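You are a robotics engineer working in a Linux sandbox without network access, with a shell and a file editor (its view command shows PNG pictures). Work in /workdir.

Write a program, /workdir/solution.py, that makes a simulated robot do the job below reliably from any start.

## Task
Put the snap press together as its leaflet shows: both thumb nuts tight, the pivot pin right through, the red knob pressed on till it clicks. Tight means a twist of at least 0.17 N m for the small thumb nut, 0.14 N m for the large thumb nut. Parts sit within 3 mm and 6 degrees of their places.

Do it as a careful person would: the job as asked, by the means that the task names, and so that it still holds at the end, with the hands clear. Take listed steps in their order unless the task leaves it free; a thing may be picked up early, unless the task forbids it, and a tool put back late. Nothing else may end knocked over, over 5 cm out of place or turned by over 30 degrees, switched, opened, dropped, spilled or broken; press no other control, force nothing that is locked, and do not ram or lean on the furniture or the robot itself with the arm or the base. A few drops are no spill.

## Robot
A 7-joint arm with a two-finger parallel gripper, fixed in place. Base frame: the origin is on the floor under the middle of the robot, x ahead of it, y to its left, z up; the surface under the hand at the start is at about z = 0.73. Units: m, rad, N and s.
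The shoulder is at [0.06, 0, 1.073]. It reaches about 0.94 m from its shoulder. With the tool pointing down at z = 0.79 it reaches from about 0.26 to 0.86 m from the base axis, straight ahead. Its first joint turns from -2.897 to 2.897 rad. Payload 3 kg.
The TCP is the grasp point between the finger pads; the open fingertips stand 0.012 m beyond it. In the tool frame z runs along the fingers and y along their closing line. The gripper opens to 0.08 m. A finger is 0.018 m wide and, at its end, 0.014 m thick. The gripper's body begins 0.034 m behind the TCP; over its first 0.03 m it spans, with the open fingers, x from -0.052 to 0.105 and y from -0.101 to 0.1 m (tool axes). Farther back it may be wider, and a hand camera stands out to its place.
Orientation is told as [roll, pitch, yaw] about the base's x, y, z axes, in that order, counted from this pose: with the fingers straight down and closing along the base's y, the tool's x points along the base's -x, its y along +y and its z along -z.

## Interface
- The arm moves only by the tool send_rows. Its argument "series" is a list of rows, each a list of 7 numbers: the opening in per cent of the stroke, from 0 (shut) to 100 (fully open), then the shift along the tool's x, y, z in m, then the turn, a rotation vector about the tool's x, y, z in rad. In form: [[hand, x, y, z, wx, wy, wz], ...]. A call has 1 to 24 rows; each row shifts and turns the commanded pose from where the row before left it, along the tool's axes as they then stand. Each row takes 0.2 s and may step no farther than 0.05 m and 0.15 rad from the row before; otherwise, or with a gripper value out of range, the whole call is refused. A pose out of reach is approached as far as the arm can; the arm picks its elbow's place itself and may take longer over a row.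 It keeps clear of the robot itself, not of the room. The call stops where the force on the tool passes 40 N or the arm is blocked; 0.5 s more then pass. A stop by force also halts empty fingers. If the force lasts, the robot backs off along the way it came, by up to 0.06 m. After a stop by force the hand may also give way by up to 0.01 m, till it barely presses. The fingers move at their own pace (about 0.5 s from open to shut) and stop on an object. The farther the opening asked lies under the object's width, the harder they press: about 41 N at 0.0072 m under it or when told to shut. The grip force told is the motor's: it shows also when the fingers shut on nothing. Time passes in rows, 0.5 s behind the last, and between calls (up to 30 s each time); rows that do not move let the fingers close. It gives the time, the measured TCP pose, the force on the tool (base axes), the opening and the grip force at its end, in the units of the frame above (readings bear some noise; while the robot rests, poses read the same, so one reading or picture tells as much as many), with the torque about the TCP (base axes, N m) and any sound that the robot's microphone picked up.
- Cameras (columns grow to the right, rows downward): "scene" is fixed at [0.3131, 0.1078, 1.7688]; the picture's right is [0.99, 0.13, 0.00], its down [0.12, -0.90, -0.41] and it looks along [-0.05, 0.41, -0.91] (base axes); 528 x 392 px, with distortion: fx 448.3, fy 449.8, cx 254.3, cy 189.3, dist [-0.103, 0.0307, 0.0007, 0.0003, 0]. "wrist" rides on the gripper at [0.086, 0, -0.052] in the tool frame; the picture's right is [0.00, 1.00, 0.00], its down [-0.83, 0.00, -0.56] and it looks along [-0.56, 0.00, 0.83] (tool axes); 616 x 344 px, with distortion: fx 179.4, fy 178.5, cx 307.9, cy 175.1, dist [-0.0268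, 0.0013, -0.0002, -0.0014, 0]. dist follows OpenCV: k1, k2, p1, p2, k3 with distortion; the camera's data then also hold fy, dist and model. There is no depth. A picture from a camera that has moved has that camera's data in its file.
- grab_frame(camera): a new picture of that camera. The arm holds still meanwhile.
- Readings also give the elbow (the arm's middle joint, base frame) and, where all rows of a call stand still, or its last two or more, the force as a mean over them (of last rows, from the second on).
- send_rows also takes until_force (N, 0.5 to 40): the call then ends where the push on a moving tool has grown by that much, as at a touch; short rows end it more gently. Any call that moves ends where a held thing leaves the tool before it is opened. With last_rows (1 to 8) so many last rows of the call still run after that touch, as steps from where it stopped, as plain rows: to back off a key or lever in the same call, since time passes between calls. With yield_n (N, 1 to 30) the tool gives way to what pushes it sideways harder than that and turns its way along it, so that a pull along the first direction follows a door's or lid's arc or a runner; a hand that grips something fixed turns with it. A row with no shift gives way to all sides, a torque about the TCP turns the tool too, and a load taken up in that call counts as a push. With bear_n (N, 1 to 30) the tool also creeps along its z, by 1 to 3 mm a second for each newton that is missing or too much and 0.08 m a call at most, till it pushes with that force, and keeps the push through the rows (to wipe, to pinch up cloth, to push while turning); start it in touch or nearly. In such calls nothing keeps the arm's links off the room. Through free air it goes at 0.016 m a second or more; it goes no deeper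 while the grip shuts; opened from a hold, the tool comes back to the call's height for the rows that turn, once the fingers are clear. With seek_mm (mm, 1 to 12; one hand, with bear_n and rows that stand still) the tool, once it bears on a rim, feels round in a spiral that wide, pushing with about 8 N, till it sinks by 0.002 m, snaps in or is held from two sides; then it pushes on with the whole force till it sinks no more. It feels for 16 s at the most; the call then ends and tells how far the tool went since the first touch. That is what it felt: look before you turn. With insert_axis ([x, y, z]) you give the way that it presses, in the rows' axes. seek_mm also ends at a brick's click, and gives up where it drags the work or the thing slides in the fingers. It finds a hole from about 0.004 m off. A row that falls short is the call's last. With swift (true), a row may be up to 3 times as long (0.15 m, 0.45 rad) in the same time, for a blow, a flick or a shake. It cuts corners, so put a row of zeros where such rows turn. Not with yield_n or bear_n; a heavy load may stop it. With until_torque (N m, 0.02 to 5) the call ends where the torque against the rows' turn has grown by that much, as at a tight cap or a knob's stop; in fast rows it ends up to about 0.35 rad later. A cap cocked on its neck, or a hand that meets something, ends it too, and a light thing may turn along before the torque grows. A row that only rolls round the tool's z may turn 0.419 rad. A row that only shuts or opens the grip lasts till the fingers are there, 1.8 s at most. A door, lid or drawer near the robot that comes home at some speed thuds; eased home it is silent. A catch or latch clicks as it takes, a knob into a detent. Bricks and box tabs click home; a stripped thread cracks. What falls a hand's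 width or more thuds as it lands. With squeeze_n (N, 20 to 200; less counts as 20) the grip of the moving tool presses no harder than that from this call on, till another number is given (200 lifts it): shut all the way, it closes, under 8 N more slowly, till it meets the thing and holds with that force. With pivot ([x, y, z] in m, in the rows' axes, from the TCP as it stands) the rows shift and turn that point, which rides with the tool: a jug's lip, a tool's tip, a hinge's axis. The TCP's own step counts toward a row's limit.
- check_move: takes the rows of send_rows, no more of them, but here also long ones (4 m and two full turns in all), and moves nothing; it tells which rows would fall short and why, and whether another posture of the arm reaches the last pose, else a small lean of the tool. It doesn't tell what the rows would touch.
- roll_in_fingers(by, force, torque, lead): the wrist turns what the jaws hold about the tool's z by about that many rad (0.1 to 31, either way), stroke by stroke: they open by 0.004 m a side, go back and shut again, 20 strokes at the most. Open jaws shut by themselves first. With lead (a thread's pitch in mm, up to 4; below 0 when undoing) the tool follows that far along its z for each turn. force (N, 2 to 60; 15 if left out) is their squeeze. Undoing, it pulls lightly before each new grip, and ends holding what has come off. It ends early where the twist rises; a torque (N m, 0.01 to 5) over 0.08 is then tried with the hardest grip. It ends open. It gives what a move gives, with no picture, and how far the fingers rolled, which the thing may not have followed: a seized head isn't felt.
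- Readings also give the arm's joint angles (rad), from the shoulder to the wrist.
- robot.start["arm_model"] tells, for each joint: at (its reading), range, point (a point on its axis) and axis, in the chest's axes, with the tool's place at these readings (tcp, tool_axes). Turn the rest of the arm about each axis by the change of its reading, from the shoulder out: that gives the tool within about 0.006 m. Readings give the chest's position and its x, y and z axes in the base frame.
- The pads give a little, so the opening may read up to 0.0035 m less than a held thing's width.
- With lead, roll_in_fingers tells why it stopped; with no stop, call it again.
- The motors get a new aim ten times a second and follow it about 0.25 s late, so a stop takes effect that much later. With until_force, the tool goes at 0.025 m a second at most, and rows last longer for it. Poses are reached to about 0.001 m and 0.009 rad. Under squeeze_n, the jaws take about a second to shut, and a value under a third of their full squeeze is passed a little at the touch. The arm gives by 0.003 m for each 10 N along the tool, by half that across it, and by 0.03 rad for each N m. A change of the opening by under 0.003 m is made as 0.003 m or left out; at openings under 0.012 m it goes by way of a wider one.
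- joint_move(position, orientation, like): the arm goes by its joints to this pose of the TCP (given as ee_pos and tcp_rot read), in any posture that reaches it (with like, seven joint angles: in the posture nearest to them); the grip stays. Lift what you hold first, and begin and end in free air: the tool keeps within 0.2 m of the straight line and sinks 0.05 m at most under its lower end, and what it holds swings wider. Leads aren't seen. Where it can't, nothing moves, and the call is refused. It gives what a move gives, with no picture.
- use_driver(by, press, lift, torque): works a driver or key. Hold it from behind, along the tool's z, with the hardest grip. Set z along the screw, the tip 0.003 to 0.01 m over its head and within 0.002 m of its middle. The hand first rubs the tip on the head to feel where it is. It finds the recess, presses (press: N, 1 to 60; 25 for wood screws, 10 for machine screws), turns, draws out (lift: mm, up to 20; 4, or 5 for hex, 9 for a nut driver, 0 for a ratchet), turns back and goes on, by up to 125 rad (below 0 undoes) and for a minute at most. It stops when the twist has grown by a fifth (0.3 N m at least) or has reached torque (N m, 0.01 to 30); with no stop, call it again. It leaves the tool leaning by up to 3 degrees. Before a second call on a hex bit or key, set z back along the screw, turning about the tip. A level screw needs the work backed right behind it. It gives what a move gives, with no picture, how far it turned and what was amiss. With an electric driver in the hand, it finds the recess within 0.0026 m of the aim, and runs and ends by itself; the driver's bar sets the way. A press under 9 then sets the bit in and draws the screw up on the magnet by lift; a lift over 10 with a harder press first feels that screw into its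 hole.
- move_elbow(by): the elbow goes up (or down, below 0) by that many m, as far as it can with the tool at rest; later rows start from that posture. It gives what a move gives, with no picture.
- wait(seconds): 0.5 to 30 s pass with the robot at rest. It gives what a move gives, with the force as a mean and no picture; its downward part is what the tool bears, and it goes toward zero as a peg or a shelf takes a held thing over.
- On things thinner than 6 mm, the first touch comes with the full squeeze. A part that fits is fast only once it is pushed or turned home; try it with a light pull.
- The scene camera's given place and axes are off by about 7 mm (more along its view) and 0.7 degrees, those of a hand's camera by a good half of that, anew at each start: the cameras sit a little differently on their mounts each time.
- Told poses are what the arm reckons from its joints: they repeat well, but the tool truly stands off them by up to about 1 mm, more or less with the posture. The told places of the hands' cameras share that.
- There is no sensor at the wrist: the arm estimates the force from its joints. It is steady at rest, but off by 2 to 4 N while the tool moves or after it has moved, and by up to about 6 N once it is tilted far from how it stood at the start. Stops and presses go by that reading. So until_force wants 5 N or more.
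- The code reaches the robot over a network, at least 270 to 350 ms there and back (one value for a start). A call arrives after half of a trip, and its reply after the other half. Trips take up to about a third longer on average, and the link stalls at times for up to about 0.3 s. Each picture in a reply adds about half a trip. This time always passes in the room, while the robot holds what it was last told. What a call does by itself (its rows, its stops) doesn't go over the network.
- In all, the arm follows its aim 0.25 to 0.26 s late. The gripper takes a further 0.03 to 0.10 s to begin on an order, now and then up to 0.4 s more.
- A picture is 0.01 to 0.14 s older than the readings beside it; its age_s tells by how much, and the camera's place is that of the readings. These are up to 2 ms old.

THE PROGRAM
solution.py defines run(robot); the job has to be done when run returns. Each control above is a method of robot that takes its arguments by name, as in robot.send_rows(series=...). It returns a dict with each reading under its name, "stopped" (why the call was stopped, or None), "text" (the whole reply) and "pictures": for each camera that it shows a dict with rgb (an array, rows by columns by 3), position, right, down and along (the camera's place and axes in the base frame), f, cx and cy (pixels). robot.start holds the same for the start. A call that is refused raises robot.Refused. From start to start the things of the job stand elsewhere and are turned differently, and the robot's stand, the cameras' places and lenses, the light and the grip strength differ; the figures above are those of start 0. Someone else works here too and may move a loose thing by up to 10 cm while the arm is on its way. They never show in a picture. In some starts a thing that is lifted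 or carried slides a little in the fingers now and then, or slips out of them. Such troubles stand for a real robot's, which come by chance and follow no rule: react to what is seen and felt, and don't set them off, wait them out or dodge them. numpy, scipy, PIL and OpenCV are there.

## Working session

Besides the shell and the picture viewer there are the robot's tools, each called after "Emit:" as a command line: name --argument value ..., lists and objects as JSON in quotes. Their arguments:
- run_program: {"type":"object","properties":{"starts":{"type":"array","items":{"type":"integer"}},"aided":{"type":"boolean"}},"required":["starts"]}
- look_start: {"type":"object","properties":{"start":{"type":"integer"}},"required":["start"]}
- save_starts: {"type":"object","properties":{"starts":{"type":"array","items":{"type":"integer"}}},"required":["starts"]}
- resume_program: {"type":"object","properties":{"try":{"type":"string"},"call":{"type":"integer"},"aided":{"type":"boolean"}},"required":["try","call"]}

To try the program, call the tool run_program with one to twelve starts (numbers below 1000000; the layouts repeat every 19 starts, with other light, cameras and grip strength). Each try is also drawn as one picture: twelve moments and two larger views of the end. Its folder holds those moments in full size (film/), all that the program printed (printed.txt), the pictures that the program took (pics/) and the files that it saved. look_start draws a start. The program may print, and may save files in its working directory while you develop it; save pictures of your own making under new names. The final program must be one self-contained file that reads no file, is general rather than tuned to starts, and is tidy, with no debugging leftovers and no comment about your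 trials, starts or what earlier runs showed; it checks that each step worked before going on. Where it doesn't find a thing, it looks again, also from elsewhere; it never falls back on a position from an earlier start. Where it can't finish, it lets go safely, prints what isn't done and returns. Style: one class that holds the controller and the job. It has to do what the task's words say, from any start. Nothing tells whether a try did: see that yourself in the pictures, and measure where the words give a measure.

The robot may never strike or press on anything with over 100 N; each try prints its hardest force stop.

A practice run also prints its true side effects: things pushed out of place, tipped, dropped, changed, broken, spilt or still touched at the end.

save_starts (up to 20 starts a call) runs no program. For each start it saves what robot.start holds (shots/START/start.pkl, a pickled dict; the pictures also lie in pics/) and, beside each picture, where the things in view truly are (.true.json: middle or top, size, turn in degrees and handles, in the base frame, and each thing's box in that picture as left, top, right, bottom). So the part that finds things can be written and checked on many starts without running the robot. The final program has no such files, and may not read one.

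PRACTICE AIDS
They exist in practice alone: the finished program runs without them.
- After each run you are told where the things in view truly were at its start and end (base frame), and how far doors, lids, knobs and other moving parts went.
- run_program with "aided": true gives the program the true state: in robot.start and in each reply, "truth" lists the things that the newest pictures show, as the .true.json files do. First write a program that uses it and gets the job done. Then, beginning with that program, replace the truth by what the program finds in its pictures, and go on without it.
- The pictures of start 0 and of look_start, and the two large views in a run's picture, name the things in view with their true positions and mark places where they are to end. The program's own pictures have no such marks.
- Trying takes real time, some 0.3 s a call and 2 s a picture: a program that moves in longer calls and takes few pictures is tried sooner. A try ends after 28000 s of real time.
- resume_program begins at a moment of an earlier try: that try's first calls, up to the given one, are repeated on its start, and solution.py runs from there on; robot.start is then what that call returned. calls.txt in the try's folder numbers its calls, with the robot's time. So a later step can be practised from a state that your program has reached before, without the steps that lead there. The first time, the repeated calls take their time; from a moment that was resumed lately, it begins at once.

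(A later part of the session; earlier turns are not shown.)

Emit:
run_program --starts '[0,1,2,3,4,5,6,7,8,9]' --aided true

```text
start 0: the program ran to its end; ended at 35 s after 16 calls; force stops 0; side effects: none; picture: runs/007_start0/film.png
truly, at the start (base frame, m): die holder middle [0.079, 0.58, 0.74], turned 83.0 degrees; lower die middle [0.151, 0.618, 0.741], turned 105.0 degrees; hem guide middle [0.327, 0.443, 0.743], turned -38.0 degrees; press head middle [0.266, 0.725, 0.774], turned 175.0 degrees; return spring middle [0.664, 0.498, 0.743], turned 62.0 degrees; press ram middle [0.481, 0.715, 0.748], turned 109.0 degrees; press lever middle [0.478, 0.345, 0.745], turned 97.0 degrees; pivot pin middle [0.665, 0.365, 0.76], turned -56.0 degrees; small thumb nut middle [0.309, 0.596, 0.739], turned -137.0 degrees; large thumb nut middle [0.367, 0.519, 0.739], turned -19.0 degrees; palm knob middle [0.577, 0.486, 0.743], turned -60.0 degrees; cone holder middle [0.704, 0.124, 0.75], turned -45.0 degrees; cone holder middle [0.752, 0.076, 0.75], turned -45.0 degrees
truly, at the end (base frame, m): die holder middle [0.079, 0.58, 0.74], turned 83.0 degrees; lower die middle [0.151, 0.618, 0.741], turned 105.0 degrees; hem guide middle [0.327, 0.443, 0.743], turned -38.0 degrees; press head middle [0.266, 0.725, 0.774], turned 175.0 degrees; return spring middle [0.664, 0.498, 0.743], turned 62.0 degrees; press ram middle [0.481, 0.715, 0.748], turned 109.0 degrees; press lever middle [0.478, 0.345, 0.745], turned 97.0 degrees; pivot pin middle [0.665, 0.365, 0.76], turned -56.0 degrees; small thumb nut middle [0.309, 0.596, 0.739], turned -137.0 degrees; large thumb nut middle [0.367, 0.519, 0.739], turned -19.0 degrees; palm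 knob middle [0.577, 0.486, 0.743], turned -60.0 degrees; snap press leaflet middle [0.627, 0.752, 0.863], turned -47.0 degrees; tool stand middle [0.651, 0.387, 0.753], turned -56.0 degrees
0.5544359793561071 [0.44950975 0.63613255 0.73      ] [  0.   0. 132.]
None [1.204, 1.237, 0.367, 0.447, -0.583, 1.178, -2.311]
[ 86.54   1.21 -52.47] [-0.4677 -0.4676  1.5195] ['stopped', 'text', 'taken', 'truth', 'pictures']
None [0.545, 0.593, 0.525, 1.696, -0.646, 0.616, -2.311]
[ 86.65   2.5  -52.2 ] [-0.4719 -0.4678  1.5211] ['stopped', 'text', 'taken', 'truth', 'pictures']
None [-0.059, 0.489, 0.644, 1.974, -0.464, 0.421, -2.866]
[ 86.63   1.65 -52.49] [-0.4705 -0.4659  1.5216] ['stopped', 'text', 'taken', 'truth', 'pictures']
None [0.667, 0.651, 0.377, 1.667, -0.215, 0.867, -1.124]
[ 8.732e+01  1.000e-02 -5.205e+01] [-0.4699 -0.4676  1.5176] ['stopped', 'text', 'taken', 'truth', 'pictures']
None [0.422, 0.785, 0.635, 1.566, -0.463, 0.948, -2.555]
[ 86.45   1.32 -52.16] [-0.4677 -0.4694  1.5231] ['stopped', 'text', 'taken', 'truth', 'pictures']
None [1.1, 0.574, -0.216, 1.765, 0.243, 0.826, 1.731]
[ 85.35  -0.44 -52.82] [-0.4689 -0.4641  1.5154] ['stopped', 'text', 'taken', 'truth', 'pictures']
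None [0.845, 1.033, 0.084, 0.901, 0.077, 1.499, 0.419]
[ 86.52  -0.97 -52.44] [-0.4671 -0.4679  1.5217] ['stopped', 'text', 'taken', 'truth', 'pictures']

start 1: the program ran to its end; ended at 35 s after 16 calls; force stops 0; side effects: none; picture: runs/007_start1/film.png
truly, at the start (base frame, m): die holder middle [0.717, 0.227, 0.74], turned 112.0 degrees; lower die middle [0.495, 0.02, 0.741], turned -108.0 degrees; hem guide middle [0.547, 0.121, 0.743], turned -173.0 degrees; press head middle [0.599, 0.418, 0.774], turned 24.0 degrees; return spring middle [0.77, -0.131, 0.743], turned 149.0 degrees; press ram middle [0.586, -0.271, 0.772], turned 3.0 degrees; press lever middle [0.589, -0.14, 0.745], turned -76.0 degrees; pivot pin middle [0.685, -0.293, 0.76], turned -106.0 degrees; small thumb nut middle [0.548, 0.196, 0.739], turned -113.0 degrees; large thumb nut middle [0.555, 0.013, 0.739], turned 112.0 degrees; palm knob middle [0.442, -0.212, 0.743], turned -117.0 degrees; cone holder middle [0.535, -0.46, 0.75], turned -90.0 degrees; cone holder middle [0.535, -0.528, 0.75], turned -90.0 degrees; cone holder middle [0.535, -0.596, 0.75], turned -90.0 degrees; cone seat middle [0.635, -0.49, 0.735], turned -90.0 degrees; cone seat middle [0.68, -0.412, 0.735], turned -90.0 degrees
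truly, at the end (base frame, m): die holder middle [0.717, 0.227, 0.74], turned 112.0 degrees; hem guide middle [0.547, 0.121, 0.743], turned -173.0 degrees; press head middle [0.599, 0.418, 0.774], turned 24.0 degrees; return spring middle [0.77, -0.131, 0.743], turned 149.0 degrees; press ram middle [0.586, -0.271, 0.772], turned 3.0 degrees; press lever middle [0.589, -0.14, 0.745], turned -76.0 degrees; pivot pin middle [0.685, -0.293, 0.76], turned -106.0 degrees; small thumb nut middle [0.548, 0.196, 0.739], turned -113.0 degrees; large thumb nut middle [0.555, 0.013, 0.739], turned 112.0 degrees; palm knob middle [0.442, -0.212, 0.743], turned -117.0 degrees; snap press leaflet middle [0.918, 0.01, 0.863], turned -90.0 degrees; tool stand middle [0.691, -0.268, 0.753], turned -106.0 degrees
0.6489909832546157 [0.71384918 0.0646523  0.73      ] [ 0.  0. 88.]
None [0.098, 0.693, 0.44, 1.459, -0.656, 0.768, -2.295]
[ 86.58   1.68 -51.55] [-0.4658 -0.4676  1.523 ] ['stopped', 'text', 'taken', 'truth', 'pictures']
None [-0.372, 0.469, 0.497, 1.859, -0.51, 0.51, -2.672]
[ 87.14   1.6  -52.04] [-0.4697 -0.4643  1.5227] ['stopped', 'text', 'taken', 'truth', 'pictures']
None [-0.867, 0.578, 0.59, 1.738, -0.312, 0.548, -3.288]
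[ 86.65   1.71 -52.14] [-0.4697 -0.4645  1.5224] ['stopped', 'text', 'taken', 'truth', 'pictures']
None [-0.202, 0.538, 0.3, 1.798, -0.204, 0.834, -1.41]
[ 87.65  -0.21 -52.8 ] [-0.4659 -0.4676  1.5192] ['stopped', 'text', 'taken', 'truth', 'pictures']
None [-0.438, 0.675, 0.543, 1.651, -0.41, 0.929, -2.855]
[ 86.99   1.19 -52.23] [-0.4682 -0.4679  1.5228] ['stopped', 'text', 'taken', 'truth', 'pictures']
None [0.234, 0.527, -0.284, 1.813, 0.194, 0.826, 1.463]
[ 85.36   0.14 -52.5 ] [-0.4687 -0.4679  1.5165] ['stopped', 'text', 'taken', 'truth', 'pictures']
None [0.017, 0.932, -0.01, 1.031, 0.021, 1.478, 0.176]
[ 85.77  -0.67 -52.34] [-0.4665 -0.4695  1.5222] ['stopped', 'text', 'taken', 'truth', 'pictures']

start 2: the program ran to its end; ended at 24 s after 14 calls; force stops 0; side effects: none; picture: runs/007_start2/film.png
truly, at the start (base frame, m): die holder middle [0.568, -0.047, 0.74], turned 59.0 degrees; lower die middle [0.369, -0.13, 0.741], turned 48.0 degrees; hem guide middle [0.569, 0.317, 0.743], turned 129.0 degrees; press head middle [0.638, 0.186, 0.774], turned -107.0 degrees; return spring middle [0.484, 0.009, 0.743], turned -43.0 degrees; press ram middle [0.573, -0.186, 0.772], turned -105.0 degrees; press lever middle [0.552, -0.384, 0.745], turned -33.0 degrees; pivot pin middle [0.702, -0.265, 0.76], turned -87.0 degrees; small thumb nut middle [0.503, 0.076, 0.739], turned 50.0 degrees; large thumb nut middle [0.516, -0.179, 0.739], turned -72.0 degrees; palm knob middle [0.597, -0.112, 0.743], turned 42.0 degrees; tool stand middle [0.701, -0.239, 0.753], turned -87.0 degrees
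truly, at the end (base frame, m): die holder middle [0.568, -0.047, 0.74], turned 59.0 degrees; lower die middle [0.369, -0.13, 0.741], turned 48.0 degrees; hem guide middle [0.569, 0.317, 0.743], turned 129.0 degrees; press head middle [0.638, 0.186, 0.774], turned -107.0 degrees; return spring middle [0.484, 0.009, 0.743], turned -43.0 degrees; press ram middle [0.573, -0.186, 0.772], turned -105.0 degrees; press lever middle [0.552, -0.384, 0.745], turned -33.0 degrees; pivot pin middle [0.702, -0.265, 0.76], turned -87.0 degrees; small thumb nut middle [0.503, 0.076, 0.739], turned 50.0 degrees; large thumb nut middle [0.516, -0.179, 0.739], turned -72.0 degrees; palm knob middle [0.597, -0.112, 0.743], turned 42.0 degrees; tool stand middle [0.701, -0.239, 0.753], turned -87.0 degrees; snap press leaflet middle [0.924, 0.033, 0.863], turned -92.0 degrees
0.7016925246826516 [ 0.68187712 -0.06741682  0.73      ] [  0.   0. -88.]
None [-0.281, 0.695, -0.239, 1.271, -0.044, 1.541, -0.518]
[ 8.751e+01 -2.000e-02 -5.333e+01] [-0.4666 -0.4701  1.5203] ['stopped', 'text', 'taken', 'truth', 'pictures']
None [0.002, 0.412, -0.12, 1.698, -0.014, 1.428, -0.145]
[ 87.13   0.37 -51.89] [-0.4683 -0.4655  1.5212] ['stopped', 'text', 'taken', 'truth', 'pictures']
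None [0.295, 0.501, 0.07, 1.56, 0.089, 1.463, 0.304]
[ 87.67   0.66 -51.75] [-0.4703 -0.4654  1.519 ] ['stopped', 'text', 'taken', 'truth', 'pictures']
None [0.187, 0.449, -0.279, 1.936, 0.178, 0.778, 1.274]
[ 87.11  -1.11 -52.35] [-0.4686 -0.469   1.5187] ['stopped', 'text', 'taken', 'truth', 'pictures']
None [0.003, 0.351, -0.035, 2.068, 0.017, 0.719, -0.08]
[ 87.34   0.62 -52.07] [-0.4657 -0.468   1.5218] ['stopped', 'text', 'taken', 'truth', 'pictures']
None [-0.192, 0.436, 0.225, 1.95, -0.136, 0.77, -1.501]
[ 85.32   1.13 -52.4 ] [-0.468  -0.4678  1.5242] ['stopped', 'text', 'taken', 'truth', 'pictures']
None [-0.55, 0.258, 0.473, 2.382, -0.312, 0.239, -2.852]
[ 85.19  -0.19 -52.62] [-0.4692 -0.47    1.5225] ['stopped', 'text', 'taken', 'truth', 'pictures']

start 3: the program ran to its end; ended at 29 s after 14 calls; force stops 0; side effects: none; picture: runs/007_start3/film.png
truly, at the start (base frame, m): die holder middle [0.349, 0.675, 0.74], turned 163.0 degrees; lower die middle [0.646, 0.496, 0.741], turned -35.0 degrees; hem guide middle [0.256, 0.648, 0.743], turned -79.0 degrees; press head middle [0.371, 0.811, 0.774], turned 119.0 degrees; return spring middle [0.46, 0.714, 0.743], turned 149.0 degrees; press ram middle [0.399, 0.502, 0.772], turned -33.0 degrees; press lever middle [0.467, 0.322, 0.745], turned -168.0 degrees; pivot pin middle [0.725, 0.363, 0.76], turned -10.0 degrees; small thumb nut middle [0.353, 0.416, 0.739], turned -83.0 degrees; large thumb nut middle [0.442, 0.457, 0.739], turned 149.0 degrees; palm knob middle [0.618, 0.31, 0.743], turned 45.0 degrees
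truly, at the end (base frame, m): die holder middle [0.349, 0.675, 0.74], turned 163.0 degrees; lower die middle [0.646, 0.496, 0.741], turned -35.0 degrees; hem guide middle [0.256, 0.648, 0.743], turned -79.0 degrees; press head middle [0.371, 0.811, 0.774], turned 119.0 degrees; return spring middle [0.46, 0.714, 0.743], turned 149.0 degrees; press ram middle [0.399, 0.502, 0.772], turned -33.0 degrees; press lever middle [0.467, 0.322, 0.745], turned -168.0 degrees; pivot pin middle [0.725, 0.363, 0.76], turned -10.0 degrees; small thumb nut middle [0.353, 0.416, 0.739], turned -83.0 degrees; large thumb nut middle [0.442, 0.457, 0.739], turned 149.0 degrees; palm knob middle [0.618, 0.31, 0.743], turned 45.0 degrees; tool stand middle [0.699, 0.367, 0.753], turned -10.0 degrees; snap press leaflet middle [0.76, 0.677, 0.863], turned -42.0 degrees; cone seat middle [0.843, 0.26, 0.735], turned -45.0 degrees; cone seat middle [0.907, 0.324, 0.735], turned -45.0 degrees
0.452492426328835 [0.55466801 0.55021348 0.73      ] [  0.   0. -40.]
None [0.517, 1.124, 0.15, 0.475, -0.251, 1.913, -0.269]
[ 87.39  -0.43 -52.18] [-0.4669 -0.4688  1.5194] ['stopped', 'text', 'taken', 'truth', 'pictures']
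None [0.653, 0.826, 0.384, 1.058, -0.25, 1.686, 0.161]
[ 87.48  -0.83 -51.89] [-0.4713 -0.4652  1.5178] ['stopped', 'text', 'taken', 'truth', 'pictures']
None [1.026, 1.129, 0.367, 0.503, -0.206, 1.899, 0.382]
[ 87.12  -0.58 -51.93] [-0.4684 -0.4674  1.518 ] ['stopped', 'text', 'taken', 'truth', 'pictures']
None [0.791, 0.737, -0.028, 1.417, 0.009, 0.97, 1.431]
[ 84.71  -1.22 -52.52] [-0.4691 -0.4684  1.5177] ['stopped', 'text', 'taken', 'truth', 'pictures']
None [0.606, 0.649, 0.246, 1.595, -0.202, 0.906, 0.089]
[ 87.38  -1.22 -52.38] [-0.468  -0.4677  1.5188] ['stopped', 'text', 'taken', 'truth', 'pictures']
None [0.478, 0.801, 0.504, 1.414, -0.443, 1.021, -1.328]
[ 86.95   0.93 -52.28] [-0.4677 -0.4694  1.522 ] ['stopped', 'text', 'taken', 'truth', 'pictures']
None [0.098, 0.62, 0.731, 1.944, -0.805, 0.504, -2.512]
[ 86.01   1.37 -52.19] [-0.4678 -0.4706  1.5216] ['stopped', 'text', 'taken', 'truth', 'pictures']

start 4: the program ran to its end; ended at 26 s after 14 calls; force stops 0; side effects: none; picture: runs/007_start4/film.png
truly, at the start (base frame, m): die holder middle [0.351, 0.406, 0.74], turned -109.0 degrees; lower die middle [0.751, 0.522, 0.741], turned -121.0 degrees; hem guide middle [0.246, 0.571, 0.743], turned 23.0 degrees; press head middle [0.424, 0.647, 0.774], turned -153.0 degrees; return spring middle [0.732, 0.441, 0.743], turned 143.0 degrees; press ram middle [0.59, 0.479, 0.786], turned -175.0 degrees; press lever middle [0.683, 0.334, 0.745], turned -131.0 degrees; pivot pin middle [0.786, 0.262, 0.76], turned -28.0 degrees; small thumb nut middle [0.359, 0.525, 0.739], turned 50.0 degrees; large thumb nut middle [0.526, 0.415, 0.739], turned 100.0 degrees; palm knob middle [0.646, 0.37, 0.743], turned 81.0 degrees
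truly, at the end (base frame, m): die holder middle [0.351, 0.406, 0.74], turned -109.0 degrees; lower die middle [0.751, 0.522, 0.741], turned -121.0 degrees; hem guide middle [0.246, 0.571, 0.743], turned 23.0 degrees; press head middle [0.424, 0.647, 0.774], turned -153.0 degrees; return spring middle [0.732, 0.441, 0.743], turned 143.0 degrees; press ram middle [0.59, 0.479, 0.786], turned -175.0 degrees; press lever middle [0.683, 0.334, 0.745], turned -131.0 degrees; pivot pin middle [0.786, 0.262, 0.76], turned -28.0 degrees; small thumb nut middle [0.359, 0.525, 0.739], turned 50.0 degrees; large thumb nut middle [0.526, 0.415, 0.739], turned 100.0 degrees; palm knob middle [0.646, 0.37, 0.743], turned 81.0 degrees; snap press leaflet middle [0.763, 0.684, 0.863], turned -45.0 degrees; tool stand middle [0.763, 0.274, 0.753], turned -28.0 degrees
0.5434920634920635 [0.61837497 0.47754088 0.73      ] [  0.   0. -44.]
None [0.351, 1.124, 0.155, 0.478, -0.284, 1.885, -0.344]
[ 87.57   0.63 -52.01] [-0.4659 -0.4686  1.5178] ['stopped', 'text', 'taken', 'truth', 'pictures']
None [0.501, 0.735, 0.321, 1.204, -0.225, 1.606, 0.073]
[ 87.34   0.59 -52.53] [-0.4689 -0.4652  1.5178] ['stopped', 'text', 'taken', 'truth', 'pictures']
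None [0.963, 1.073, 0.375, 0.63, -0.195, 1.815, 0.449]
[ 87.61   0.68 -51.7 ] [-0.4664 -0.4653  1.517 ] ['stopped', 'text', 'taken', 'truth', 'pictures']
None [0.661, 0.689, 0.091, 1.511, -0.094, 0.913, 1.536]
[ 86.51  -1.22 -52.01] [-0.4694 -0.4698  1.5158] ['stopped', 'text', 'taken', 'truth', 'pictures']
None [0.471, 0.63, 0.356, 1.669, -0.3, 0.86, 0.208]
[ 87.35   0.81 -52.49] [-0.4662 -0.4668  1.519 ] ['stopped', 'text', 'taken', 'truth', 'pictures']
None [0.36, 0.796, 0.599, 1.484, -0.534, 0.993, -1.216]
[ 85.8    1.19 -52.44] [-0.4675 -0.4682  1.5195] ['stopped', 'text', 'taken', 'truth', 'pictures']
None [-0.014, 0.639, 0.808, 1.977, -0.956, 0.525, -2.335]
[ 85.63  -0.3  -52.29] [-0.4686 -0.4681  1.5207] ['stopped', 'text', 'taken', 'truth', 'pictures']

start 5: the program ran to its end; ended at 34 s after 16 calls; force stops 0; side effects: none; picture: runs/007_start5/film.png
truly, at the start (base frame, m): die holder middle [0.784, 0.054, 0.74], turned -56.0 degrees; lower die middle [0.475, 0.343, 0.741], turned 80.0 degrees; hem guide middle [0.667, 0.257, 0.743], turned 159.0 degrees; press head middle [0.395, 0.154, 0.774], turned -113.0 degrees; return spring middle [0.574, 0.149, 0.743], turned 105.0 degrees; press ram middle [0.71, -0.247, 0.772], turned 73.0 degrees; press lever middle [0.602, -0.205, 0.745], turned 70.0 degrees; pivot pin middle [0.725, -0.168, 0.76], turned -121.0 degrees; small thumb nut middle [0.523, 0.15, 0.739], turned 37.0 degrees; large thumb nut middle [0.494, -0.024, 0.739], turned 11.0 degrees; palm knob middle [0.475, -0.096, 0.743], turned -28.0 degrees
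truly, at the end (base frame, m): die holder middle [0.784, 0.054, 0.74], turned -56.0 degrees; lower die middle [0.475, 0.343, 0.741], turned 80.0 degrees; hem guide middle [0.667, 0.257, 0.743], turned 159.0 degrees; press head middle [0.395, 0.154, 0.774], turned -113.0 degrees; return spring middle [0.574, 0.149, 0.743], turned 105.0 degrees; press ram middle [0.71, -0.247, 0.772], turned 73.0 degrees; press lever middle [0.602, -0.205, 0.745], turned 70.0 degrees; pivot pin middle [0.725, -0.168, 0.76], turned -121.0 degrees; large thumb nut middle [0.494, -0.024, 0.739], turned 11.0 degrees; palm knob middle [0.475, -0.096, 0.743], turned -28.0 degrees; snap press leaflet middle [0.927, 0.069, 0.863], turned -89.0 degrees; tool stand middle [0.738, -0.145, 0.753], turned -121.0 degrees
0.6393692777212614 [0.70486394 0.15308744 0.73      ] [ 0.  0. 92.]
None [0.466, 0.717, 0.127, 1.356, -0.41, 0.757, -2.375]
[ 87.26   0.57 -51.44] [-0.4671 -0.4667  1.5229] ['stopped', 'text', 'taken', 'truth', 'pictures']
None [0.077, 0.436, 0.155, 1.848, -0.286, 0.48, -2.745]
[ 88.22   0.19 -52.21] [-0.4689 -0.4645  1.5248] ['stopped', 'text', 'taken', 'truth', 'pictures']
None [-0.436, 0.466, 0.243, 1.812, -0.009, 0.489, -3.41]
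[ 87.62   0.31 -52.31] [-0.4688 -0.4654  1.5217] ['stopped', 'text', 'taken', 'truth', 'pictures']
None [0.201, 0.532, 0.002, 1.775, 0.002, 0.833, -1.475]
[ 86.89  -1.18 -52.27] [-0.4671 -0.4689  1.5188] ['stopped', 'text', 'taken', 'truth', 'pictures']
None [-0.052, 0.621, 0.239, 1.644, -0.18, 0.901, -2.923]
[ 87.5    0.56 -52.36] [-0.4666 -0.4683  1.5272] ['stopped', 'text', 'taken', 'truth', 'pictures']
None [0.649, 0.611, -0.609, 1.785, 0.44, 0.887, 1.381]
[ 85.92   0.77 -52.43] [-0.4688 -0.4681  1.519 ] ['stopped', 'text', 'taken', 'truth', 'pictures']
None [0.286, 0.963, -0.267, 1.004, 0.239, 1.501, 0.143]
[ 85.53  -0.26 -52.67] [-0.4668 -0.4684  1.5246] ['stopped', 'text', 'taken', 'truth', 'pictures']

start 6: the program ran to its end; ended at 35 s after 16 calls; force stops 0; side effects: none; picture: runs/007_start6/film.png
truly, at the start (base frame, m): die holder middle [0.284, 0.41, 0.74], turned 37.0 degrees; lower die middle [0.528, 0.348, 0.741], turned -112.0 degrees; hem guide middle [0.321, 0.502, 0.743], turned 106.0 degrees; press head middle [0.268, 0.79, 0.774], turned 62.0 degrees; return spring middle [0.423, 0.463, 0.743], turned 65.0 degrees; press ram middle [0.569, 0.601, 0.772], turned 38.0 degrees; press lever middle [0.543, 0.236, 0.745], turned -154.0 degrees; pivot pin middle [0.702, 0.354, 0.76], turned -30.0 degrees; small thumb nut middle [0.462, 0.413, 0.739], turned 168.0 degrees; large thumb nut middle [0.41, 0.387, 0.739], turned 126.0 degrees; palm knob middle [0.655, 0.475, 0.743], turned 93.0 degrees
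truly, at the end (base frame, m): lower die middle [0.528, 0.348, 0.741], turned -112.0 degrees; hem guide middle [0.321, 0.502, 0.743], turned 106.0 degrees; press head middle [0.268, 0.79, 0.774], turned 62.0 degrees; return spring middle [0.423, 0.463, 0.743], turned 65.0 degrees; press ram middle [0.569, 0.601, 0.772], turned 38.0 degrees; press lever middle [0.543, 0.236, 0.745], turned -154.0 degrees; pivot pin middle [0.702, 0.354, 0.76], turned -30.0 degrees; small thumb nut middle [0.462, 0.413, 0.739], turned 168.0 degrees; large thumb nut middle [0.41, 0.387, 0.739], turned 126.0 degrees; palm knob middle [0.655, 0.475, 0.743], turned 93.0 degrees; snap press leaflet middle [0.727, 0.644, 0.863], turned -46.0 degrees; tool stand middle [0.679, 0.367, 0.753], turned -30.0 degrees
0.6836612999403697 [0.47324572 0.61884671 0.73      ] [  0.   0. 132.]
None [1.222, 1.229, 0.223, 0.447, -0.435, 1.162, -2.351]
[ 86.67  -1.33 -52.61] [-0.4694 -0.4669  1.5204] ['stopped', 'text', 'taken', 'truth', 'pictures']
None [0.724, 0.557, 0.29, 1.689, -0.429, 0.571, -2.463]
[ 87.07  -0.91 -51.95] [-0.4724 -0.465   1.5226] ['stopped', 'text', 'taken', 'truth', 'pictures']
None [0.138, 0.461, 0.428, 1.936, -0.232, 0.414, -3.042]
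[ 86.52  -0.31 -52.24] [-0.472  -0.4665  1.5227] ['stopped', 'text', 'taken', 'truth', 'pictures']
None [0.819, 0.641, 0.173, 1.634, -0.061, 0.878, -1.241]
[ 8.548e+01 -1.000e-02 -5.192e+01] [-0.4695 -0.4674  1.5165] ['stopped', 'text', 'taken', 'truth', 'pictures']
None [0.567, 0.742, 0.428, 1.532, -0.278, 0.935, -2.683]
[ 86.54  -0.35 -52.4 ] [-0.4677 -0.469   1.5249] ['stopped', 'text', 'taken', 'truth', 'pictures']
None [1.246, 0.625, -0.415, 1.724, 0.393, 0.871, 1.621]
[ 87.83  -0.38 -52.47] [-0.4689 -0.4679  1.5169] ['stopped', 'text', 'taken', 'truth', 'pictures']
None [0.916, 1.096, -0.106, 0.782, 0.229, 1.569, 0.353]
[ 86.86   1.66 -52.22] [-0.4668 -0.4669  1.5232] ['stopped', 'text', 'taken', 'truth', 'pictures']

start 7: the program ran to its end; ended at 35 s after 16 calls; force stops 0; side effects: none; picture: runs/007_start7/film.png
truly, at the start (base frame, m): die holder middle [0.325, 0.653, 0.74], turned -109.0 degrees; lower die middle [0.561, 0.623, 0.741], turned -140.0 degrees; hem guide middle [0.144, 0.632, 0.743], turned 61.0 degrees; press head middle [0.235, 0.81, 0.774], turned -140.0 degrees; return spring middle [0.233, 0.483, 0.743], turned -93.0 degrees; press ram middle [0.557, 0.332, 0.772], turned -160.0 degrees; press lever middle [0.349, 0.413, 0.745], turned 139.0 degrees; pivot pin middle [0.599, 0.405, 0.76], turned -28.0 degrees; small thumb nut middle [0.365, 0.533, 0.739], turned -87.0 degrees; large thumb nut middle [0.436, 0.423, 0.739], turned -160.0 degrees; palm knob middle [0.479, 0.307, 0.743], turned 40.0 degrees
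truly, at the end (base frame, m): die holder middle [0.325, 0.653, 0.74], turned -109.0 degrees; lower die middle [0.561, 0.623, 0.741], turned -140.0 degrees; hem guide middle [0.144, 0.632, 0.743], turned 61.0 degrees; press head middle [0.235, 0.81, 0.774], turned -140.0 degrees; return spring middle [0.233, 0.483, 0.743], turned -93.0 degrees; press ram middle [0.557, 0.332, 0.772], turned -160.0 degrees; press lever middle [0.349, 0.413, 0.745], turned 139.0 degrees; pivot pin middle [0.599, 0.405, 0.76], turned -28.0 degrees; small thumb nut middle [0.365, 0.533, 0.739], turned -87.0 degrees; large thumb nut middle [0.436, 0.423, 0.739], turned -160.0 degrees; palm knob middle [0.479, 0.307, 0.743], turned 40.0 degrees; tool stand middle [0.576, 0.417, 0.753], turned -28.0 degrees; snap press leaflet middle [0.635, 0.735, 0.863], turned -45.0 degrees
0.7275697411409902 [0.44355801 0.65033604 0.73      ] [  0.   0. 132.]
None [1.23, 1.234, 0.45, 0.436, -0.663, 1.23, -2.061]
[ 87.25   1.01 -52.08] [-0.4692 -0.4685  1.5194] ['stopped', 'text', 'taken', 'truth', 'pictures']
None [0.707, 0.429, 0.393, 1.925, -0.548, 0.52, -2.047]
[ 87.89   0.76 -51.55] [-0.4716 -0.4668  1.5209] ['stopped', 'text', 'taken', 'truth', 'pictures']
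None [0.047, 0.18, 0.55, 2.457, -0.185, 0.171, -2.779]
[ 87.78   1.42 -52.58] [-0.4705 -0.4652  1.5227] ['stopped', 'text', 'taken', 'truth', 'pictures']
None [0.778, 0.515, 0.33, 1.92, -0.042, 0.702, -0.951]
[ 87.48  -0.45 -52.5 ] [-0.4644 -0.4712  1.5153] ['stopped', 'text', 'taken', 'truth', 'pictures']
None [0.475, 0.606, 0.59, 1.888, -0.279, 0.731, -2.368]
[ 88.22   1.75 -52.86] [-0.4684 -0.4698  1.5216] ['stopped', 'text', 'taken', 'truth', 'pictures']
None [1.253, 0.429, -0.239, 2.054, 0.374, 0.674, 1.911]
[ 85.14   0.38 -52.06] [-0.4682 -0.468   1.5159] ['stopped', 'text', 'taken', 'truth', 'pictures']
None [0.897, 0.723, 0.065, 1.499, 0.262, 1.18, 0.532]
[ 85.87  -0.56 -52.48] [-0.4666 -0.4671  1.5188] ['stopped', 'text', 'taken', 'truth', 'pictures']

start 8: the program ran to its end; ended at 37 s after 16 calls; force stops 0; side effects: none; picture: runs/007_start8/film.png
truly, at the start (base frame, m): die holder middle [0.457, 0.063, 0.74], turned -58.0 degrees; lower die middle [0.716, 0.297, 0.741], turned 74.0 degrees; hem guide middle [0.775, 0.134, 0.743], turned 115.0 degrees; press head middle [0.548, 0.255, 0.774], turned -19.0 degrees; return spring middle [0.68, -0.245, 0.743], turned -118.0 degrees; press ram middle [0.619, -0.013, 0.772], turned 80.0 degrees; press lever middle [0.549, -0.225, 0.745], turned 175.0 degrees; pivot pin middle [0.774, -0.231, 0.76], turned -70.0 degrees; small thumb nut middle [0.666, 0.153, 0.739], turned -108.0 degrees; large thumb nut middle [0.544, -0.107, 0.739], turned 6.0 degrees; palm knob middle [0.612, -0.082, 0.743], turned 14.0 degrees
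truly, at the end (base frame, m): die holder middle [0.457, 0.063, 0.74], turned -58.0 degrees; lower die middle [0.716, 0.297, 0.741], turned 74.0 degrees; hem guide middle [0.775, 0.134, 0.743], turned 115.0 degrees; return spring middle [0.68, -0.245, 0.743], turned -118.0 degrees; press ram middle [0.619, -0.013, 0.772], turned 80.0 degrees; press lever middle [0.549, -0.225, 0.745], turned 175.0 degrees; pivot pin middle [0.774, -0.231, 0.76], turned -70.0 degrees; small thumb nut middle [0.666, 0.153, 0.739], turned -108.0 degrees; large thumb nut middle [0.544, -0.107, 0.739], turned 6.0 degrees; palm knob middle [0.612, -0.082, 0.743], turned 14.0 degrees; snap press leaflet middle [0.969, -0.054, 0.863], turned -88.0 degrees; tool stand middle [0.765, -0.206, 0.753], turned -70.0 degrees
0.6712267324512222 [0.75354166 0.04148405 0.73      ] [ 0.  0. 92.]
None [0.396, 0.679, 0.0, 1.429, -0.23, 0.672, -2.625]
[ 86.36  -0.99 -52.3 ] [-0.4648 -0.4664  1.5224] ['stopped', 'text', 'taken', 'truth', 'pictures']
None [-0.009, 0.524, 0.073, 1.705, -0.08, 0.511, -3.07]
[ 86.71  -1.9  -52.17] [-0.4705 -0.464   1.5219] ['stopped', 'text', 'taken', 'truth', 'pictures']
None [-0.49, 0.707, 0.188, 1.396, 0.049, 0.674, -3.578]
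[ 86.58  -1.5  -51.86] [-0.4674 -0.4654  1.5201] ['stopped', 'text', 'taken', 'truth', 'pictures']
None [0.134, 0.639, -0.127, 1.593, 0.096, 0.916, -1.703]
[ 85.32  -0.34 -52.27] [-0.4644 -0.4678  1.5197] ['stopped', 'text', 'taken', 'truth', 'pictures']
None [-0.131, 0.742, 0.157, 1.422, -0.133, 0.988, -3.119]
[ 86.81  -1.64 -52.48] [-0.4671 -0.4646  1.5218] ['stopped', 'text', 'taken', 'truth', 'pictures']
None [0.501, 0.784, -0.703, 1.562, 0.572, 1.007, 1.168]
[ 87.46  -0.11 -52.33] [-0.4706 -0.4673  1.5185] ['stopped', 'text', 'taken', 'truth', 'pictures']
None [0.08, 1.265, -0.346, 0.457, 0.302, 1.707, 0.201]
[ 86.6    1.22 -52.62] [-0.4686 -0.4698  1.5191] ['stopped', 'text', 'taken', 'truth', 'pictures']

start 9: the program ran to its end; ended at 34 s after 16 calls; force stops 0; side effects: none; picture: runs/007_start9/film.png
truly, at the start (base frame, m): die holder middle [0.584, 0.124, 0.74], turned -28.0 degrees; lower die middle [0.447, -0.081, 0.741], turned -179.0 degrees; hem guide middle [0.704, 0.213, 0.743], turned 6.0 degrees; press head middle [0.75, 0.322, 0.774], turned -8.0 degrees; return spring middle [0.546, 0.029, 0.743], turned -118.0 degrees; press ram middle [0.558, -0.031, 0.772], turned -149.0 degrees; press lever middle [0.661, -0.116, 0.745], turned 2.0 degrees; pivot pin middle [0.603, -0.284, 0.76], turned -129.0 degrees; small thumb nut middle [0.502, 0.053, 0.739], turned -176.0 degrees; large thumb nut middle [0.51, -0.104, 0.739], turned 160.0 degrees; palm knob middle [0.378, -0.101, 0.743], turned -39.0 degrees
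truly, at the end (base frame, m): die holder middle [0.584, 0.124, 0.74], turned -28.0 degrees; lower die middle [0.447, -0.081, 0.741], turned -179.0 degrees; hem guide middle [0.704, 0.213, 0.743], turned 6.0 degrees; press head middle [0.75, 0.322, 0.774], turned -8.0 degrees; return spring middle [0.546, 0.029, 0.743], turned -118.0 degrees; press ram middle [0.558, -0.031, 0.772], turned -149.0 degrees; press lever middle [0.661, -0.116, 0.745], turned 2.0 degrees; pivot pin middle [0.603, -0.284, 0.76], turned -129.0 degrees; small thumb nut middle [0.502, 0.053, 0.739], turned -176.0 degrees; large thumb nut middle [0.51, -0.104, 0.739], turned 160.0 degrees; palm knob middle [0.378, -0.101, 0.743], turned -39.0 degrees; snap press leaflet middle [0.915, 0.058, 0.863], turned -88.0 degrees; tool stand middle [0.62, -0.264, 0.753], turned -129.0 degrees
0.6637739207832666 [0.71063609 0.0818291  0.73      ] [ 0.  0. 92.]
None [0.337, 0.613, 0.161, 1.541, -0.421, 0.663, -2.433]
[ 84.96  -0.56 -52.27] [-0.4671 -0.4671  1.5187] ['stopped', 'text', 'taken', 'truth', 'pictures']
None [-0.075, 0.419, 0.202, 1.883, -0.237, 0.454, -2.887]
[ 85.69  -0.42 -52.5 ] [-0.4701 -0.4639  1.5192] ['stopped', 'text', 'taken', 'truth', 'pictures']
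None [-0.559, 0.543, 0.283, 1.693, 0.007, 0.55, -3.526]
[ 84.95   0.29 -53.27] [-0.4702 -0.4642  1.5212] ['stopped', 'text', 'taken', 'truth', 'pictures']
None [0.117, 0.522, -0.026, 1.791, 0.016, 0.834, -1.587]
[ 85.78   0.69 -52.1 ] [-0.4671 -0.4659  1.5143] ['stopped', 'text', 'taken', 'truth', 'pictures']
None [-0.166, 0.616, 0.248, 1.658, -0.183, 0.89, -3.025]
[ 85.48  -0.67 -52.4 ] [-0.4666 -0.4673  1.5206] ['stopped', 'text', 'taken', 'truth', 'pictures']
None [0.541, 0.613, -0.611, 1.784, 0.447, 0.883, 1.269]
[ 87.54  -1.61 -52.54] [-0.4688 -0.4664  1.5125] ['stopped', 'text', 'taken', 'truth', 'pictures']
None [0.206, 0.951, -0.283, 1.03, 0.222, 1.485, 0.058]
[ 87.47   0.94 -51.75] [-0.4651 -0.469   1.5191] ['stopped', 'text', 'taken', 'truth', 'pictures']
```

```bash
cd /workdir; ls runs; ls runs/007*
```

```text
002_start1
003_start9
004_start9
005_start9
006_start9
007_start0
007_start1
007_start2
007_start3
007_start4
007_start5
007_start6
007_start7
007_start8
007_start9
runs/007_start0:
calls.txt
film
film.png
pics
printed.txt
solution.py
survey.pkl

runs/007_start1:
calls.txt
film
film.png
pics
printed.txt
solution.py
survey.pkl

runs/007_start2:
calls.txt
film
film.png
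pics
printed.txt
solution.py
survey.pkl

runs/007_start3:
calls.txt
film
film.png
pics
printed.txt
solution.py
survey.pkl

runs/007_start4:
calls.txt
film
film.png
pics
printed.txt
solution.py
survey.pkl

runs/007_start5:
calls.txt
film
film.png
pics
printed.txt
solution.py
survey.pkl

runs/007_start6:
calls.txt
film
film.png
pics
printed.txt
solution.py
survey.pkl

runs/007_start7:
calls.txt
film
film.png
pics
printed.txt
solution.py
survey.pkl

runs/007_start8:
calls.txt
film
film.png
pics
printed.txt
solution.py
survey.pkl

runs/007_start9:
calls.txt
film
film.png
pics
printed.txt
solution.py
survey.pkl
```

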